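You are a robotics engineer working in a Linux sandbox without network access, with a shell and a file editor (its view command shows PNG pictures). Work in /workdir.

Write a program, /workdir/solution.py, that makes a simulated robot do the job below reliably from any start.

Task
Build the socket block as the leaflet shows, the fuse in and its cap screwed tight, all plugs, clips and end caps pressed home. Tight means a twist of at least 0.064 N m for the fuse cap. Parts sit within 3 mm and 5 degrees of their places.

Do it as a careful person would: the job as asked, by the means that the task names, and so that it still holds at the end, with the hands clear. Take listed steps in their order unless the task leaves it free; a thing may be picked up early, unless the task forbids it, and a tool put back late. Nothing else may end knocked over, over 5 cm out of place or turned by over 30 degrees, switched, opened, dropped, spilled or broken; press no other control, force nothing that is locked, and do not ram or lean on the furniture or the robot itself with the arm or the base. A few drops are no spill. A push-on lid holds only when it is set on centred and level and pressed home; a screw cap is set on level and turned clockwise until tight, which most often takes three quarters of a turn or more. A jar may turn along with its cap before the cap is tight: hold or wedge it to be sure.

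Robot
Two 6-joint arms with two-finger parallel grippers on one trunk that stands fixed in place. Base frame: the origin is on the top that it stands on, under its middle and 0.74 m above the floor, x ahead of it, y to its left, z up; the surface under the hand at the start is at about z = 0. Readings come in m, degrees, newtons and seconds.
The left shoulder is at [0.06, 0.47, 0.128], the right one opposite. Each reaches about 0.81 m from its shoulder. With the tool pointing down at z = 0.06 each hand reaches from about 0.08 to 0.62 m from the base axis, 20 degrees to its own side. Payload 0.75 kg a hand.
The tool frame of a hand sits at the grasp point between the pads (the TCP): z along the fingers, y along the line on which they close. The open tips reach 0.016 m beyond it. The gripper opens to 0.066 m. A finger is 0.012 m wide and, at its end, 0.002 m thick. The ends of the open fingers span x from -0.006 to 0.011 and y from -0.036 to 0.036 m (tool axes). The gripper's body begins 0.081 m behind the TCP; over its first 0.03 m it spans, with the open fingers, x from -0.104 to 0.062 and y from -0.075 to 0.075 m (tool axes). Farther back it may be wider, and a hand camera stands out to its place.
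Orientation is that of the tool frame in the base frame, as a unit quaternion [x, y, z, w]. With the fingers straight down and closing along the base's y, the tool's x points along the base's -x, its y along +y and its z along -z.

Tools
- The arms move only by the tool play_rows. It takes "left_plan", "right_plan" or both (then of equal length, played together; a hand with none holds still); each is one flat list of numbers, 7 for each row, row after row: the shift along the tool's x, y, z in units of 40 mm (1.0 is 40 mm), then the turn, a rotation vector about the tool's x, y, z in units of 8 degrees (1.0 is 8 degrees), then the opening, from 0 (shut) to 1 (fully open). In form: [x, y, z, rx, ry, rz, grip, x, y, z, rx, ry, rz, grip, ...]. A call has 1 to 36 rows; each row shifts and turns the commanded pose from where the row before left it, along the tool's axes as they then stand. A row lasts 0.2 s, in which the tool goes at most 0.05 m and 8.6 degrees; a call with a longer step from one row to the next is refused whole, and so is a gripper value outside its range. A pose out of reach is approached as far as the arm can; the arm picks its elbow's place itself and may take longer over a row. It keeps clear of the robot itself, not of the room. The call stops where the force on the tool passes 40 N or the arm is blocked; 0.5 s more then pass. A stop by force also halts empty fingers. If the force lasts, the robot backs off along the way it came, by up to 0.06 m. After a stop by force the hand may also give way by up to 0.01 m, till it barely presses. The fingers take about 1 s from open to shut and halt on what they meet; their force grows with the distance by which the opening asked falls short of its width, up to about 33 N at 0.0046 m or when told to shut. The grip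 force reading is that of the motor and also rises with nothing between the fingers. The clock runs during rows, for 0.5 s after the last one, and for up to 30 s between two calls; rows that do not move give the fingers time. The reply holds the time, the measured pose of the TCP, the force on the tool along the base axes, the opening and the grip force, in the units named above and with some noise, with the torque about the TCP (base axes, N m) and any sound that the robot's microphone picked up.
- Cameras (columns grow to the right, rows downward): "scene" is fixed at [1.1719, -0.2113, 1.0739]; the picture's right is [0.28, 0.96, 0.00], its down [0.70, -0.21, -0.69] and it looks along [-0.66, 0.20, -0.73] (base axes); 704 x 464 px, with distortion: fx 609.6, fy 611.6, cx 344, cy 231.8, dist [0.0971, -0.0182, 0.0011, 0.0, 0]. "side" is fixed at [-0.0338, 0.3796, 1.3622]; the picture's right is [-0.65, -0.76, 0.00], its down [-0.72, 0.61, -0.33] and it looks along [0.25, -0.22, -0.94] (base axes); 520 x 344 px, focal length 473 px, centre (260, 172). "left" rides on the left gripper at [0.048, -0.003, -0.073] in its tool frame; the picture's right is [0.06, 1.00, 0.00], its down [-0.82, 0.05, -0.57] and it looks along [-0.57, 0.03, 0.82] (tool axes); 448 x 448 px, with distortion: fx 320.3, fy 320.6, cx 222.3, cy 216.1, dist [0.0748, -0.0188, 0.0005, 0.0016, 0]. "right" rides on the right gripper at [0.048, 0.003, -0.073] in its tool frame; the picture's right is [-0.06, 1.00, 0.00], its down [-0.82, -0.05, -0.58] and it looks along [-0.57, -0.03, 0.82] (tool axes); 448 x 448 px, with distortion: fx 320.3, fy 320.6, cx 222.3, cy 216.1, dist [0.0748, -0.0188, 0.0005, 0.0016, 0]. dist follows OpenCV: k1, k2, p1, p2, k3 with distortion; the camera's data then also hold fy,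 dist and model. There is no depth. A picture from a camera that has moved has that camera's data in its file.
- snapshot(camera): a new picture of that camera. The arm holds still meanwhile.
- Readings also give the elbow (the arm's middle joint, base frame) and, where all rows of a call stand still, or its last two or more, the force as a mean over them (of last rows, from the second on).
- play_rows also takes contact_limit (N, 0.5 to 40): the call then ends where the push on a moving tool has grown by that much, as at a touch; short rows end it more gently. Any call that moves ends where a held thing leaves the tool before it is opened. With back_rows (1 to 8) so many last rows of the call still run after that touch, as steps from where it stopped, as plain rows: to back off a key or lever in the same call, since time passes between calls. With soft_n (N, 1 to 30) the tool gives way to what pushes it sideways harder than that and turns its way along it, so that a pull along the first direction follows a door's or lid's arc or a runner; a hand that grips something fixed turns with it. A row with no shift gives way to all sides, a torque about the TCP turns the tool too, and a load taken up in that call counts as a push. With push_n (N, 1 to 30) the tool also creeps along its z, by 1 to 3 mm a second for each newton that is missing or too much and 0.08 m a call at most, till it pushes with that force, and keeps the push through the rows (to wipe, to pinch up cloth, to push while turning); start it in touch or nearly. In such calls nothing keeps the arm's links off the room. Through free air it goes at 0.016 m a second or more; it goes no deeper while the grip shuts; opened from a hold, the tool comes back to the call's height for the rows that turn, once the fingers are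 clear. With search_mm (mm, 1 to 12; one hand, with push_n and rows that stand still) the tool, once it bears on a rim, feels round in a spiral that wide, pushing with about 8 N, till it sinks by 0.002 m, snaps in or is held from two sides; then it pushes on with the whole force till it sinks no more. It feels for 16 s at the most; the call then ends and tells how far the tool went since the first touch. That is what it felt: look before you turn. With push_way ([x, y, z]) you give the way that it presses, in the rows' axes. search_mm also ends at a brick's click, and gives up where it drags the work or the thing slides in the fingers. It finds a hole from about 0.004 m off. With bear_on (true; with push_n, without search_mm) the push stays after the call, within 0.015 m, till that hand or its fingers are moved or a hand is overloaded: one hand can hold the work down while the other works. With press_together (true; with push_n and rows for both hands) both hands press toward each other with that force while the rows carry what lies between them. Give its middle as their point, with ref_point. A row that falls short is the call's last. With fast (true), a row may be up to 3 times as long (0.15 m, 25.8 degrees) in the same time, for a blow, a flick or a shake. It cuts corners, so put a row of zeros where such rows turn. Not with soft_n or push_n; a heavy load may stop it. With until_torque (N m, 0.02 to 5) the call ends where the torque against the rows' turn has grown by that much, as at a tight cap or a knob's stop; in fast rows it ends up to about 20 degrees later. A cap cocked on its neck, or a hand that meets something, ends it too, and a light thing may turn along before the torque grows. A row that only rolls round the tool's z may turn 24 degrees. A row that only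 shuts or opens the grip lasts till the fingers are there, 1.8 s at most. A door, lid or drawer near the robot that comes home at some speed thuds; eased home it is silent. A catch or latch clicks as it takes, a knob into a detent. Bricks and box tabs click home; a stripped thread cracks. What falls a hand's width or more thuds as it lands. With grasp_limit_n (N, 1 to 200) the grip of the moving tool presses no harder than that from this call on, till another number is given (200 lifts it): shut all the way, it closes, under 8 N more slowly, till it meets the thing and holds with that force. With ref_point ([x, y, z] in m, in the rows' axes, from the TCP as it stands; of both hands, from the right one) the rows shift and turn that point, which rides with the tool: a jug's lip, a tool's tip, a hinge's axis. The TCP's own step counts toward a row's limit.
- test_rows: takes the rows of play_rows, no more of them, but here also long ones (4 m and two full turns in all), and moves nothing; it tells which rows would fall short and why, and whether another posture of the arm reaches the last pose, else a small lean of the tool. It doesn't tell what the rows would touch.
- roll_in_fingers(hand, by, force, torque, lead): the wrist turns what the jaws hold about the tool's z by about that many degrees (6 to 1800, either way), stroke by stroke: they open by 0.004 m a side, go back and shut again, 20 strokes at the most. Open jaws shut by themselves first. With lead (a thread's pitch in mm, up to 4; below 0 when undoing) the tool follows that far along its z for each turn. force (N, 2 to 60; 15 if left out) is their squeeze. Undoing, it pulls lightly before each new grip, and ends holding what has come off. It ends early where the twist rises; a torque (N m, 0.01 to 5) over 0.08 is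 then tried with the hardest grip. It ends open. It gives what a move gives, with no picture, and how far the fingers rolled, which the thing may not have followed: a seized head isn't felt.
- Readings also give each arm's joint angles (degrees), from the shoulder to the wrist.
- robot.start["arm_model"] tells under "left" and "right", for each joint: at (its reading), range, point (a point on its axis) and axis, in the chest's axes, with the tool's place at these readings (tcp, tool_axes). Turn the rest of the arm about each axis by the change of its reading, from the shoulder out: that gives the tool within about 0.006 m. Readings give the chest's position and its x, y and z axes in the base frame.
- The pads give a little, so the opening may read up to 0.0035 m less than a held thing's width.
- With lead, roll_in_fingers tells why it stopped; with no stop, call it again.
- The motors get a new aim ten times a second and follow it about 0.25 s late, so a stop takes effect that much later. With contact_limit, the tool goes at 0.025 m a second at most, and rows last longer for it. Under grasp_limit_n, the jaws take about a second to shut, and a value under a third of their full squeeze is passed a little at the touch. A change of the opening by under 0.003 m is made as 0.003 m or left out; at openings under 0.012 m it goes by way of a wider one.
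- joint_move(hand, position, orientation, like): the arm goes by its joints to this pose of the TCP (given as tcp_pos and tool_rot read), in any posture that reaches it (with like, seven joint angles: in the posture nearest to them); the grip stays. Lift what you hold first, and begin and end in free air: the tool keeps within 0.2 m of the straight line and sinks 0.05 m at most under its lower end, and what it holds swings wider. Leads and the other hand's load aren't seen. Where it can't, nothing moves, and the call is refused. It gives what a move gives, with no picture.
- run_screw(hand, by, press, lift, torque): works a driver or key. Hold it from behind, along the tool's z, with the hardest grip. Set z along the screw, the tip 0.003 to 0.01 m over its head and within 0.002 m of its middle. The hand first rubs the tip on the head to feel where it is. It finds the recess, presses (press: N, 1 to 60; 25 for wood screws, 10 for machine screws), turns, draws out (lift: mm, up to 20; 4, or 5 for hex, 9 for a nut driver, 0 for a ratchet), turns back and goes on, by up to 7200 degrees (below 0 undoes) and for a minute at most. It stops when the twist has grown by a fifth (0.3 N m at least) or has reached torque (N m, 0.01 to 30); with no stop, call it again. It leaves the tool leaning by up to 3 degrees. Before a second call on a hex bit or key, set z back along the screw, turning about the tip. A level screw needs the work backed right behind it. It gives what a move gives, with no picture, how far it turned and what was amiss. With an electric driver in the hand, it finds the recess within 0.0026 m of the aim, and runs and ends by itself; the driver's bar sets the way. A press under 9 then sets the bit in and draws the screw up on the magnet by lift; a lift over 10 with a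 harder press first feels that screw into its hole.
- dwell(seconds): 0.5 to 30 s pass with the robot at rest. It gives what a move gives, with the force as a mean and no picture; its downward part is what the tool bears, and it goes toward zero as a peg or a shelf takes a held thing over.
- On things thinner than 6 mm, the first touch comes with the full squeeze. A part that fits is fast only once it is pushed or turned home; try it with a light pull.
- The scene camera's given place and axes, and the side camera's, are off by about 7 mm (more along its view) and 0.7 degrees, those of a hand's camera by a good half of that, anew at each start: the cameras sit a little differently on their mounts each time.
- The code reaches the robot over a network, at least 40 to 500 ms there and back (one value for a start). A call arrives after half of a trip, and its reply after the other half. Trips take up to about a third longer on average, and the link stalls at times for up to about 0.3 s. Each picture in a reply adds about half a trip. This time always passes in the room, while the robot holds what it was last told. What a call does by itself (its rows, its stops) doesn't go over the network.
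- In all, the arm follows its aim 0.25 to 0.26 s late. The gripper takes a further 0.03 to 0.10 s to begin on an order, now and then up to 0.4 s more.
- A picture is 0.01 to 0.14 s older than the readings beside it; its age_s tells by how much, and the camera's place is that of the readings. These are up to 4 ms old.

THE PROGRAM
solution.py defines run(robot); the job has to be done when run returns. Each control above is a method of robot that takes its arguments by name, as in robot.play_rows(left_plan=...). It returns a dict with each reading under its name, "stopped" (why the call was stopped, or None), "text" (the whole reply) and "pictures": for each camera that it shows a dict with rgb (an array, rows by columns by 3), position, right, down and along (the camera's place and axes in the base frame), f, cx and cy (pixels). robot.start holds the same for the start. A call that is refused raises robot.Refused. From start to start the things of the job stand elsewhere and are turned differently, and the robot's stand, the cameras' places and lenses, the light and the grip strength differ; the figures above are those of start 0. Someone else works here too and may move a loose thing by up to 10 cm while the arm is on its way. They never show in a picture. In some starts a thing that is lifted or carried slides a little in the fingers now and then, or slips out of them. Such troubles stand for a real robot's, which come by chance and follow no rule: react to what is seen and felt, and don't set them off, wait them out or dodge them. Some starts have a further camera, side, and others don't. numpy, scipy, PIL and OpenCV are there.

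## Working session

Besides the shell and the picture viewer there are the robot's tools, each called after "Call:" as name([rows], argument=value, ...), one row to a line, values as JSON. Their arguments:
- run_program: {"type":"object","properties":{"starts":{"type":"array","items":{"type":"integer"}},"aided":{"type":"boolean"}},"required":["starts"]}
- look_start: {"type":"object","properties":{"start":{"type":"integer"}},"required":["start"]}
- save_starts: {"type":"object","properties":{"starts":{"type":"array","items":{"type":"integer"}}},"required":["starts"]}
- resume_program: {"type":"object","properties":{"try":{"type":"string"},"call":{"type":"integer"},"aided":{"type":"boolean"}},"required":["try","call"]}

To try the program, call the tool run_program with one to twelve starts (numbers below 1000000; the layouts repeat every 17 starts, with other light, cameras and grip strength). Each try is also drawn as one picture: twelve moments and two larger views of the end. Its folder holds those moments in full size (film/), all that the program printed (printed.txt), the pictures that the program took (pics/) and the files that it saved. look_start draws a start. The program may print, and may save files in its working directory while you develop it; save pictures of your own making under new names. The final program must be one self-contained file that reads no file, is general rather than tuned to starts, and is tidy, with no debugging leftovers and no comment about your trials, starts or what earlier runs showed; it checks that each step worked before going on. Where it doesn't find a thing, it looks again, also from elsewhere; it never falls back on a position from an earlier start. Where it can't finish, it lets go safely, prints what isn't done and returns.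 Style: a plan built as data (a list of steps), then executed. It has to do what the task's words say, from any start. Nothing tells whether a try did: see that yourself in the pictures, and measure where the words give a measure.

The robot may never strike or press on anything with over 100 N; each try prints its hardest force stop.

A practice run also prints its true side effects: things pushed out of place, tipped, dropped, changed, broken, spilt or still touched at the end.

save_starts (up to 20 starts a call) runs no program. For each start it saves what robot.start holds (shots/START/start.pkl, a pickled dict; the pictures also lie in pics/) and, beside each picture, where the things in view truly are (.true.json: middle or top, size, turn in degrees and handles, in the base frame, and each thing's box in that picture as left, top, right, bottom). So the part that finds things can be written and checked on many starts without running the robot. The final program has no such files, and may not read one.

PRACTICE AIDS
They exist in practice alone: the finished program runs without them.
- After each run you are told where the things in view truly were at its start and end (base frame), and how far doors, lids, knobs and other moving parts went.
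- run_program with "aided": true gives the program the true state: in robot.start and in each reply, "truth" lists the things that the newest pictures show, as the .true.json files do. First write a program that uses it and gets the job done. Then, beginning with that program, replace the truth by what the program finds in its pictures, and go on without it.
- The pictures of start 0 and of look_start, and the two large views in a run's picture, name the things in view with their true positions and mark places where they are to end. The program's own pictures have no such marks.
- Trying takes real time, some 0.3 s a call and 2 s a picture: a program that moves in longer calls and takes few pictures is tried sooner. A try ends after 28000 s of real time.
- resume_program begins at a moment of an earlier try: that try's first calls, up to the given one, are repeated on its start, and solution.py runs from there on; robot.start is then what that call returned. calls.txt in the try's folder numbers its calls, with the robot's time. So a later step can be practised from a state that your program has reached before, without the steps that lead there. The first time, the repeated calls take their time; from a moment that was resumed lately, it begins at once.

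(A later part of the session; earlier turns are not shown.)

View /workdir/tmp/a.png

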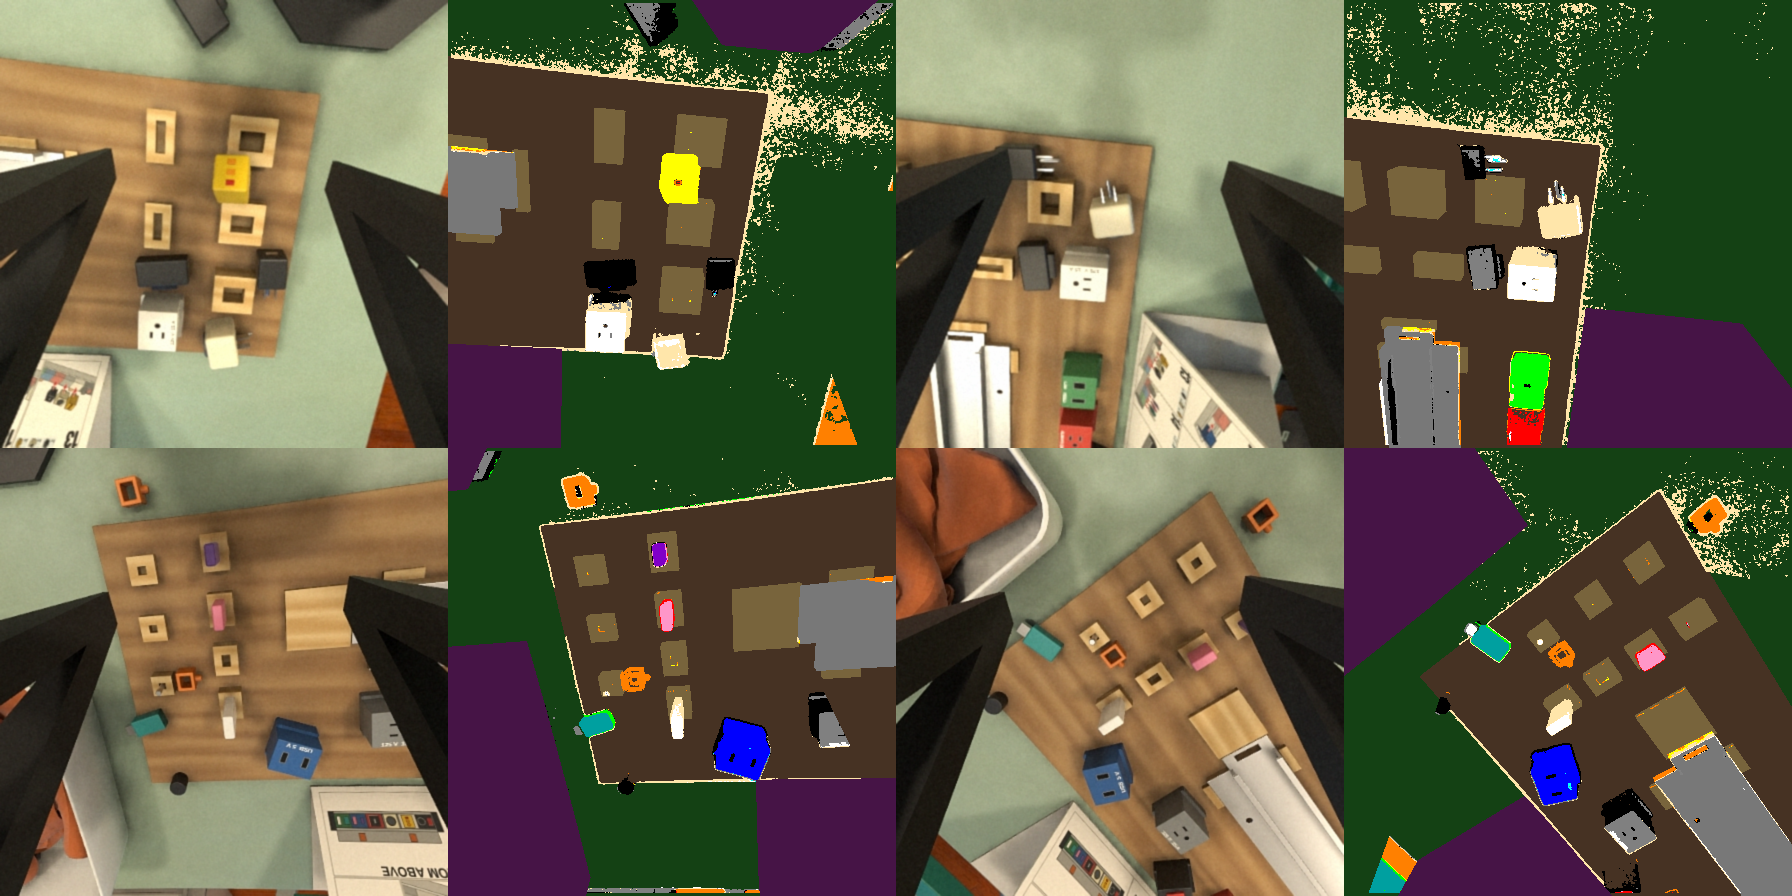

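```bash
cd /workdir; ls; ls src tmp; wc -l src/*
```

```text
old
pics
runs
shots
solution.py
src
start0
tmp
src:
a_geom.py
b_shape.py
c_models.py
d_view.py
e_calib.py
f_arm.py
g_find.py
h_cell.py

tmp:
a.png
all.txt
b.png
ba0.py
base.py
board.pkl
board.py
board2.pkl
build.py
c.png
cover.py
data.py
err.pkl
err.py
err2.py
err3.py
err4.py
fingers.py
lib.py
m0.png
m1.png
m2.png
m3.png
mont.py
mounts.pkl
ortho.py
parts.pkl
parts.py
parts2.pkl
parts2.py
t1.py
t2.py
truth.py
x_survey.py
  176 src/a_geom.py
  155 src/b_shape.py
  165 src/c_models.py
  236 src/d_view.py
  108 src/e_calib.py
  134 src/f_arm.py
  202 src/g_find.py
  140 src/h_cell.py
 1316 total
```

```bash
cd /workdir; cat src/a_geom.py src/b_shape.py src/c_models.py
```

```text
"""Builds the socket block of the leaflet with two soft arms and their hand cameras.

Lengths are in millimetres and angles in degrees unless a name says otherwise. Poses are 4x4 matrices.
The world frame is tied to the wooden board: its origin lies on the table under the middle of the rail, its y
runs along the rail to the left.
"""
import copy
import functools
import itertools

import cv2
import numpy as np
from scipy.spatial import ConvexHull
from scipy.spatial.transform import Rotation

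HANDS = ("left", "right")
EX, EY, EZ = np.eye(3)


# ---------------------------------------------------------------- poses

def rot(axis, degrees):
    return rotv(unit(np.asarray(axis, float)) * degrees)


def rotv(vector):
    """Rotation matrix of a rotation vector in degrees."""
    return cv2.Rodrigues(np.radians(np.asarray(vector, float)))[0]


def logv(R):
    return np.degrees(Rotation.from_matrix(R[:3, :3]).as_rotvec())


def unit(v):
    return v / (np.linalg.norm(v, axis=-1, keepdims=True) + 1e-12)


def norm(v):
    return float(np.linalg.norm(v))


def pose(R=None, p=(0, 0, 0)):
    T = np.eye(4)
    if R is not None:
        T[:3, :3] = R[:3, :3]
    T[:3, 3] = p
    return T


def shift(x=0.0, y=0.0, z=0.0):
    return pose(None, (x, y, z))


def turn(axis, degrees):
    return pose(rot(axis, degrees))


def inv(T):
    return np.linalg.inv(T)


def apply(T, points):
    """The points carried by a pose, or by each of a stack of poses."""
    offset = T[:3, 3] if T.ndim == 2 else T[..., None, :3, 3]
    return np.asarray(points, float) @ np.swapaxes(T[..., :3, :3], -1, -2) + offset


def moved(T, step):
    """T shifted by step[:3] and turned about its own origin by step[3:], both in the outer frame's axes."""
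    R = rotv(step[3:]) @ T[:3, :3] if len(step) > 3 else T
    return pose(R, T[:3, 3] + step[:3])


def gap(A, B):
    """The step that moves B onto A."""
    return np.r_[A[:3, 3] - B[:3, 3], logv(A[:3, :3] @ B[:3, :3].T)]


def axes(z, y):
    """The rotation with this z axis whose y axis is nearest to y."""
    z = unit(np.asarray(z, float))
    x = unit(np.cross(y, z))
    return np.c_[x, np.cross(z, x), z]


def wrap(degrees, period=360.0):
    return (degrees + period / 2) % period - period / 2


def heading(v):
    return float(np.degrees(np.arctan2(v[1], v[0])))


def angle_between(a, b):
    return float(np.degrees(np.arccos(np.clip(unit(a) @ unit(b), -1, 1))))


DOWN = axes(-EZ, EY)


def spins(axis, degrees):
    """Rotation matrices about one coordinate axis, for an array of angles."""
    c, s = np.cos(np.radians(degrees)), np.sin(np.radians(degrees))
    i, j = (axis + 1) % 3, (axis + 2) % 3
    R = np.zeros(np.shape(degrees) + (3, 3))
    R[..., axis, axis] = 1
    R[..., i, i], R[..., i, j], R[..., j, i], R[..., j, j] = c, -s, s, c
    return R


def between(A, B, share):
    return moved(A, share * gap(B, A))


class Chain:
    """Kinematics of one arm: waist, shoulder, elbow, forearm roll, wrist pitch and wrist roll.

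    Poses are in the base frame; all methods take stacks of poses or of joint angles as well.
    """
    AXES = (2, 1, 1, 0, 1, 0)
    TOOL = np.array([[0, 0, 1], [0, 1, 0], [-1, 0, 0]], float)

    def __init__(self, model, chest):
        used = [0, 1, 3, 4, 5, 6]
        points = apply(chest, 1000 * np.array(model["point"], float)[used])
        tool = chest @ pose(np.array(model["tool_axes"], float).T, 1000 * np.array(model["tcp"], float))
        self.shoulder = points[1]
        self.links = (0, norm(points[2] - points[1]), norm(points[4] - points[2]), 0, 0, norm(tool[:3, 3] - points[4]))
        rest = self.inverse(tool)
        signs = np.sign((self.forward(rest)[2] * (np.array(model["axis"], float)[used] @ chest[:3, :3].T)).sum(1))
        travel = (np.array(model["range"], float) - np.array(model["at"], float)[:, None])[used]
        self.limits = np.sort(rest[:, None] + signs[:, None] * travel, axis=1)

    def forward(self, q):
        """The tool's pose, and the joints' points and axes."""
        R, p = np.eye(3), np.broadcast_to(self.shoulder, q.shape[:-1] + (3,))
        points, directions = [], []
        for j, (axis, length) in enumerate(zip(self.AXES, self.links)):
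            R = R @ spins(axis, q[..., j])
            points.append(p)
            directions.append(R[..., axis])
            p = p + length * R[..., 0]
        T = np.zeros(q.shape[:-1] + (4, 4))
        T[..., :3, :3], T[..., :3, 3], T[..., 3, 3] = R @ self.TOOL, p, 1
        return T, np.stack(points, -2), np.stack(directions, -2)

    def inverse(self, T):
        """Joint angles with the elbow up; NaN where the pose is out of reach."""
        upper, fore = self.links[1:3]
        w = T[..., :3, 3] - self.links[5] * T[..., :3, 2] - self.shoulder
        d = np.linalg.norm(w, axis=-1)
        cosine = (d * d - upper * upper - fore * fore) / (2 * upper * fore)
        bend = np.arccos(np.where(np.abs(cosine) < 1, cosine, np.nan))
        lift = np.arcsin(w[..., 2] / d) + np.arctan2(fore * np.sin(bend), upper + fore * np.cos(bend))
        waist, lift, bend = np.degrees([np.arctan2(w[..., 1], w[..., 0]), lift, bend])
        R = np.swapaxes(spins(2, waist) @ spins(1, bend - lift), -1, -2) @ T[..., :3, :3] @ self.TOOL.T
        wrist = np.degrees([np.arctan2(R[..., 1, 0], -R[..., 2, 0]), np.arccos(np.clip(R[..., 0, 0], -1, 1)),
                            np.arctan2(R[..., 0, 1], R[..., 0, 2])])
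        return np.stack([waist, -lift, bend, *wrist], -1)

    def jacobian(self, q):
        """The tool's step per degree of each joint."""
        T, points, directions = self.forward(q)
        return np.r_[np.radians(np.cross(directions, T[:3, 3] - points)).T, directions.T]

    def loads(self, q):
        """The torque of the arm's own weight on each joint, roughly, in N m."""
        T, points, directions = self.forward(q)
        masses = ((2, 0.8, (points[..., 1, :] + points[..., 2, :]) / 2), (3, 0.7, (points[..., 2, :] + points[..., 4, :]) / 2),
                  (5, 0.9, T[..., :3, 3] - 130 * T[..., :3, 2]))
        out = np.zeros(q.shape)
        for joints, mass, centre in masses:
            lever = (centre[..., None, :] - points[..., :joints, :]) / 1000
            out[..., :joints] += mass * 9.81 * (np.cross(lever, -EZ) * directions[..., :joints, :]).sum(-1)
        return out


# ---------------------------------------------------------------- shapes

def corners(lo, hi):
    return np.array(list(itertools.product(*zip(lo, hi))), float)


class Solid:
    """A convex body with eight corners, listed like those of a box."""

    def __init__(self, points, planes=None):
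        self.points = np.asarray(points, float)
        self.planes = np.unique(ConvexHull(self.points).equations.round(5), axis=0) if planes is None else planes
        self.lo, self.hi = self.points.min(0), self.points.max(0)

    def at(self, T):
        return Solid(apply(T, self.points), self.planes @ inv(T))

    def skin(self, spacing):
        """Points all over its surface."""
        cube = self.points.reshape(2, 2, 2, 3)
        counts = [2 + int(np.linalg.norm(np.diff(cube, axis=k), axis=-1).max() / spacing) for k in range(3)]
        grid = np.array(list(itertools.product(*(np.linspace(0, 1, n) for n in counts))))
        grid = grid[((grid == 0) | (grid == 1)).any(1)]
        u, v, w = (np.c_[1 - g, g] for g in grid.T)
        return np.einsum("ni,nj,nk,ijkd->nd", u, v, w, cube)


def clearance(points, solids, cap=25.0):
    """How far each point is from the table and from the solids, up to cap."""
    flat = points.reshape(-1, 3)
    order = np.argsort(flat[:, 2])
    flat = flat[order]
    x, y, z = flat.T.copy()
    best = np.minimum(z, cap)
    lo, hi = flat.min(0) - cap, flat.max(0) + cap
    for s in solids:
        if (s.lo < hi).all() and (s.hi > lo).all():
            a, b = np.searchsorted(z, (s.lo[2] - cap, s.hi[2] + cap))
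            near = a + np.flatnonzero((x[a:b] > s.lo[0] - cap) & (x[a:b] < s.hi[0] + cap)
                                      & (y[a:b] > s.lo[1] - cap) & (y[a:b] < s.hi[1] + cap))
            best[near] = np.minimum(best[near], (s.planes[:, :3] @ flat[near].T + s.planes[:, 3:]).max(0))
    out = np.empty(len(best))
    out[order] = best
    return out.reshape(points.shape[:-1])


class Shape:
    """Points along the edges of a rigid thing, and the blocks that make it opaque, in its own frame."""

    def __init__(self, spacing=2.0):
        self.spacing = spacing
        self.rows = []
        self.blocks = []
        self.solids = []

    def count(self, length):
        return max(1, int(round(length / self.spacing)))

    def edge(self, a, b, n1, n2=None, radius=0.0, weight=1.0):
        """A straight edge between faces with normals n1 and n2; with a radius, the core of a rounded edge."""
        a, b = np.asarray(a, float), np.asarray(b, float)
        n = self.count(norm(b - a))
        rest = np.r_[unit(b - a), n1, n1 if n2 is None else n2, radius, weight, norm(b - a) / n]
        for f in (np.arange(n) + 0.5) / n:
            self.rows.append(np.r_[a + f * (b - a), rest])
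        return self

    def block(self, lo, hi, inset=0.3):
        self.solids.append(Solid(corners(lo, hi)))
        self.blocks.append((np.asarray(lo, float) + inset, np.asarray(hi, float) - inset))
        return self

    def box(self, lo, hi, radius=0.0, weight=1.0, foot=1.0):
        """A box; foot weighs the edges of its lowest face."""
        self.block(lo, hi, 0.3 + 0.43 * radius)
        ends = np.array([np.add(lo, radius), np.subtract(hi, radius)], float)
        for k, i, j in ((0, 1, 2), (1, 0, 2), (2, 0, 1)):
            for si, sj in itertools.product((0, 1), repeat=2):
                a, b = ends.copy()
                a[i] = b[i] = ends[si, i]
                a[j] = b[j] = ends[sj, j]
                w = weight * (foot if j == 2 and sj == 0 else 1.0)
                if w > 0:
                    self.edge(a, b, np.eye(3)[i] * (2 * si - 1), np.eye(3)[j] * (2 * sj - 1), radius, w)
        return self

    def rect(self, x0, x1, y0, y1, z, weight=1.0):
        corners = [(x0, y0, z), (x1, y0, z), (x1, y1, z), (x0, y1, z)]
        for a, b in zip(corners, corners[1:] + corners[:1]):
            self.edge(a, b, EZ, weight=weight)
        return self

    def circle(self, x, y, z, radius, face=EZ, rim=False, weight=1.0):
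        n = max(12, self.count(2 * np.pi * radius))
        for a in np.arange(n) * 2 * np.pi / n:
            out = np.array([np.cos(a), np.sin(a), 0])
            self.rows.append(np.r_[(x, y, z) + radius * out, np.cross(EZ, out), face, out if rim else face,
                                   0, weight, 2 * np.pi * radius / n])
        return self

    def rod(self, x, y, z0, z1, radius, weight=1.0, ends=(1.0, 1.0)):
        """A cylinder along z; ends weighs its two rims."""
        self.block((x - radius, y - radius, z0), (x + radius, y + radius, z1), np.array([0.32 * radius, 0.32 * radius, 0.2]))
        for side in (-1, 1):
            self.edge((x, y, z0), (x, y, z1), np.zeros(3), radius=side * radius, weight=weight)
        for z, face, w in ((z0, -EZ, ends[0]), (z1, EZ, ends[1])):
            if w > 0:
                self.circle(x, y, z, radius, face, True, weight * w)
        return self

    def done(self):
        rows = np.array(self.rows)
        self.p, self.t, self.n1, self.n2 = (rows[:, 3 * i:3 * i + 3] for i in range(4))
        self.radius, self.weight, self.length = rows[:, 12:].T
        self.lo = np.array([b[0] for b in self.blocks]).reshape(-1, 3)
        self.hi = np.array([b[1] for b in self.blocks]).reshape(-1, 3)
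        self.reach = float(np.linalg.norm(self.p, axis=1).max() + np.abs(self.radius).max())
        return self

    def facing(self, eye):
        """The edge points as seen from eye (own frame): places, weights (0 where turned away), outward normals."""
        v = unit(eye - self.p)
        f1, f2 = (self.n1 * v).sum(1), (self.n2 * v).sum(1)
        side = unit(np.cross(self.t, v))
        mid = self.n1 + self.n2
        is_rod = ~mid.any(1)
        side *= np.where(is_rod, np.sign(self.radius), np.sign((side * mid).sum(1)))[:, None]
        outline = is_rod | (f1 * f2 < 0)
        out = np.where(outline[:, None], side, mid * 0.7071)
        weight = self.weight * (is_rod | (np.maximum(f1, f2) > 0.06))
        weight = weight * np.where((self.radius != 0) & ~outline, 0.15, 1.0)
        return self.p + np.abs(self.radius)[:, None] * out, weight, side * outline[:, None]

    def entry(self, points, eye):
        """For rays from the eye to points (own frame): the share of the way at which each meets a block."""
        d = points - eye
        d = 1 / np.where(np.abs(d) < 1e-9, 1e-9, d)[:, None, :]
        t0, t1 = (self.lo - eye) * d, (self.hi - eye) * d
        near, far = np.minimum(t0, t1).max(2), np.maximum(t0, t1).min(2)
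        return np.where((near < far) & (far > 0), near, np.inf).min(1, initial=np.inf)


def hidden(points, eye, bodies):
    """Which points are behind one of the bodies, given as (shape, pose)."""
    out = np.zeros(len(points), bool)
    rays = unit(points - eye)
    for shape, T in bodies:
        to_body = T[:3, 3] - eye
        near = ~out & (to_body @ to_body - (rays @ to_body) ** 2 < shape.reach ** 2)
        if near.any() and len(shape.lo):
            back = inv(T)
            out[near] = shape.entry(apply(back, points[near]), apply(back, eye)) < 1
    return out


# ---------------------------------------------------------------- the kit

FLOOR = 18.0
BOARD_TOP = 10.0


def make_board():
    board = Shape(2.5).box((-109.7, -419.5, 0), (209.4, 419.5, BOARD_TOP), weight=0.6, foot=0)
    board.box((-31.9, -234.9, BOARD_TOP), (31.9, -170.2, FLOOR), foot=0)
    board.box((-31.9, 170, BOARD_TOP), (31.9, 181.9, 16.1), foot=0)
    for x, y in itertools.product((-40.1, 60.9), (-142.9, 107.1)):
        board.box((x, y, BOARD_TOP), (x + 10, y + 35.8, 16.1), foot=0)
    holders = (((-65, -5), -375, 13.9, 13.9, 20.2, 4.3, 4.3), ((60,), -375, 11.9, 11.9, 26.2, 3.9, 3.9),
               ((-75, -20, 35, 90), -300, 16.9, 12.9, 26.2, 6.9, 4.6), ((-55, 40), 265, 25.9, 14, 20.2, 15.8, 4.8),
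               ((-60, 25, 110), 355, 23, 23, 33.2, 9.5, 9.5))
    for xs, y, half_x, half_y, top, hole_x, hole_y in holders:
        for x in xs:
            board.box((x - half_x, y - half_y, BOARD_TOP), (x + half_x, y + half_y, top), foot=0)
            board.rect(x - hole_x, x + hole_x, y - hole_y, y + hole_y, top)
    return board.done()


def make_rail():
    rail = Shape(2.5).box((-28.8, -168.9, BOARD_TOP), (28.8, 168.9, FLOOR), foot=0)
    rail.box((28.8, -150.4, BOARD_TOP), (60.1, 150.4, FLOOR + 0.2), foot=0)
    for side in (-1, 1):
        lip, wall = sorted((21.4 * side, 28.8 * side)), sorted((25.8 * side, 28.8 * side))
        rail.rect(*lip, -150.4, 150.4, 31.5).block((lip[0], -150.4, 28.5), (lip[1], 150.4, 31.5))
        rail.block((wall[0], -150.4, BOARD_TOP), (wall[1], 150.4, 31.5))
        rail.rect(-15.5, 15.5, 160 * side - 4.4, 160 * side + 4.4, FLOOR)
        rail.circle(47, 75 * side, FLOOR + 0.2, 3.9)
    return rail.done()


BOARD, RAIL = make_board(), make_rail()


def make_gripper(width, fine=False):
    """The fingers, the body, the camera and the wrist in the tool's frame."""
    solids = []
    for side in (-1, 1):
        for z0, z1 in ((16, -14), (-14, -81)):
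            solids.append(Solid([(x0 + (x1 - x0) * f, side * (width / 2 + (y0 + (y1 - y0) * f)), z)
                                 for x0, x1 in ((-2.5, -38), (8.3, 27.5)) for y0, y1 in ((0, 0), (2.2, 42))
                                 for z in (z0, z1) for f in [(16 - z) / 97]]))
    return solids + [Solid(corners(*box)) for box in (((-104, -75, -135), (62, 75, -81)), ((34, -22, -90), (66, 22, -64)),
                                                      ((-50, -50, -235), (50, 50, -135)))]


def make_surroundings():
    """The leaflet on its stand and the basket, in the board's frame."""
    leaflet = [(x, y, z) for xs in ((220, 366), (420, 420)) for y in (-212, 212) for x, z in zip(xs, (0, 280))]
    basket = [(x, y, z) for x in (8, 400) for ys in ((-760, -760), (-473, -468)) for y, z in zip(ys, (0, 102))]
    return [Solid(leaflet), Solid(basket)]


def make_robot_feet():
    """The arms' plates and columns and the camera pole, in the base frame."""
    solids = [Solid(corners((-45, -55, 0), (80, 55, 45))), Solid(corners((-25, -30, 0), (55, 30, 700)))]
    for y in (-470, 470):
        for half, top in ((103, 22), (58, 175)):
            rim = [(60 + 1.082 * half * np.cos(a), y + 1.082 * half * np.sin(a)) for a in np.radians(np.arange(22.5, 360, 45))]
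            solids.append(Solid([(*p, z) for p in rim for z in (0, top)]))
    return solids


CUBE_TURNS = [R for R in (np.eye(3)[list(order)] * signs for order in itertools.permutations(range(3))
                          for signs in itertools.product((1, -1), repeat=3)) if np.linalg.det(R) > 0]
HALF_TURN = rot(EZ, 180)


class Kind:
    """A sort of part. Its frame lies in the middle of its body, with z up as it stands in the finished block.

    half: half sizes of the body. same: turns that change nothing. tip: the length of what goes into its seat.
    """

    def __init__(self, colour, half, shape, same=(), tip=0.0, is_round=False):
        self.colour, self.half, self.shape, self.tip, self.is_round = colour, np.array(half, float), shape.done(), tip, is_round
        self.same = [np.eye(3), *same]
        self.skin = np.concatenate([solid.skin(5) for solid in self.shape.solids])
        self.lookalikes = []
        for R in CUBE_TURNS:
            if np.abs(np.abs(R) @ self.half - self.half).max() < 5 and not any(self.agree(R, S) for S in self.lookalikes):
                self.lookalikes.append(R)

    def agree(self, A, B, tolerance=40):
        """Whether two orientations are the same to this part."""
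        if self.is_round:
            return any(angle_between(A[:3, :3] @ S[:, 2], B[:3, 2]) < tolerance for S in self.same)
        return any(norm(logv(A[:3, :3] @ S @ B[:3, :3].T)) < tolerance for S in self.same)


def module(colour, dress):
    shape = Shape().box((-24.7, -20.8, -10), (24.7, 20.8, 20), foot=0).box((-24.5, -24.8, -20), (24.5, 24.8, -10), foot=0.5)
    return Kind(colour, (24.7, 20.8, 20), dress(shape))


def outlet_top(shape):
    return shape.rect(-7.9, -0.4, -7.6, -5, 20).rect(-7.9, -0.4, 5, 7.6, 20).circle(7.85, 0, 20, 2.9)


def switch_top(shape):
    return shape.box((-20.8, -10.9, 20), (-8.1, 10.9, 23.6)).rod(10.2, 0, 20, 25.2, 6.6).circle(10.2, 0, 25.2, 3.35)


def charger_top(shape):
    return shape.rect(-14.8, -9.2, -6.8, 6.8, 20).rect(9.2, 14.8, -6.8, 6.8, 20)


def data_top(shape):
    return shape.rect(-16.3, -7.7, -6.5, 6.5, 20).rect(9.6, 14.2, -8, 8, 20)


def body(half, radius, spacing=2.0):
    return Shape(spacing).box(np.negative(half), half, radius)


def plug(colour, half, radius, dial=0.0):
    shape, foot = body(half, radius), -half[2]
    for x in (-6.35, 6.35):
        shape.box((x - 0.75, 0.8, foot - 15.8), (x + 0.75, 6.9, foot), weight=0.5)
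    shape.rod(0, -7.6, foot - 19.5, foot, 2.2, 0.7, (1, 0))
    if dial:
        shape.rod(0, 0, half[2], half[2] + 3.7, dial)
    return Kind(colour, half, shape, tip=19.5)


def tongued(colour, half, radius, tongue):
    """A body with a box under it that goes into a slot."""
    x, y, length = tongue
    shape = body(half, radius).box((-x, -y, -half[2] - length), (x, y, -half[2]))
    return Kind(colour, half, shape, [HALF_TURN], length)


def clip():
    shape = body((9, 11, 9.7), 0, 1.5).rod(0, 0, -17.2, -9.7, 2.9, 1, (1, 0))
    for x in (-9, 9):
        hole = [(x, -7.4, -6.1), (x, 7.4, -6.1), (x, 7.4, 6.1), (x, -7.4, 6.1)]
        for a, b in zip(hole, hole[1:] + hole[:1]):
            shape.edge(a, b, np.sign(x) * EX)
    return Kind("orange", (9, 11, 9.7), shape, [HALF_TURN], 7.5)


KINDS = {
    "switch module": module("black", switch_top),
    "white outlet": module("white", outlet_top),
    "grey outlet": module("grey", outlet_top),
    "red outlet": module("red", outlet_top),
    "charger module": module("blue", charger_top),
    "data module": module("green", data_top),
    "end cap": tongued("black", (9, 28.8, 15.9), 2.6, (3.5, 14.9, 6.9)),
    "outlet tester": plug("yellow", (17.9, 16.1, 21), 3.4),
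    "plug timer": plug("cream", (21.1, 19.8, 17.1), 4.7, 13.7),
    "phone charger": plug("black", (15.9, 14.8, 18.8), 2.9),
    "white stick": tongued("white", (13, 5.5, 22.7), 2.2, (7, 1.8, 9)),
    "purple stick": tongued("purple", (9, 4.5, 20), 2.2, (6, 2.2, 9)),
    "pink stick": tongued("pink", (12, 5, 17), 2.2, (6, 2.2, 9)),
    "teal stick": tongued("teal", (10, 7, 16.7), 2.2, (5.8, 3.8, 10.8)),
    "clip": clip(),
    "fuse cap": Kind("black", (10.45, 10.45, 9.2), Shape(1.5).rod(0, 0, -9.2, 9.2, 10.45), is_round=True),
    "fuse": Kind("metal", (3, 3, 16), Shape(1.5).rod(0, 0, -16, 16, 3), [rot(EX, 180)], is_round=True),
}
```

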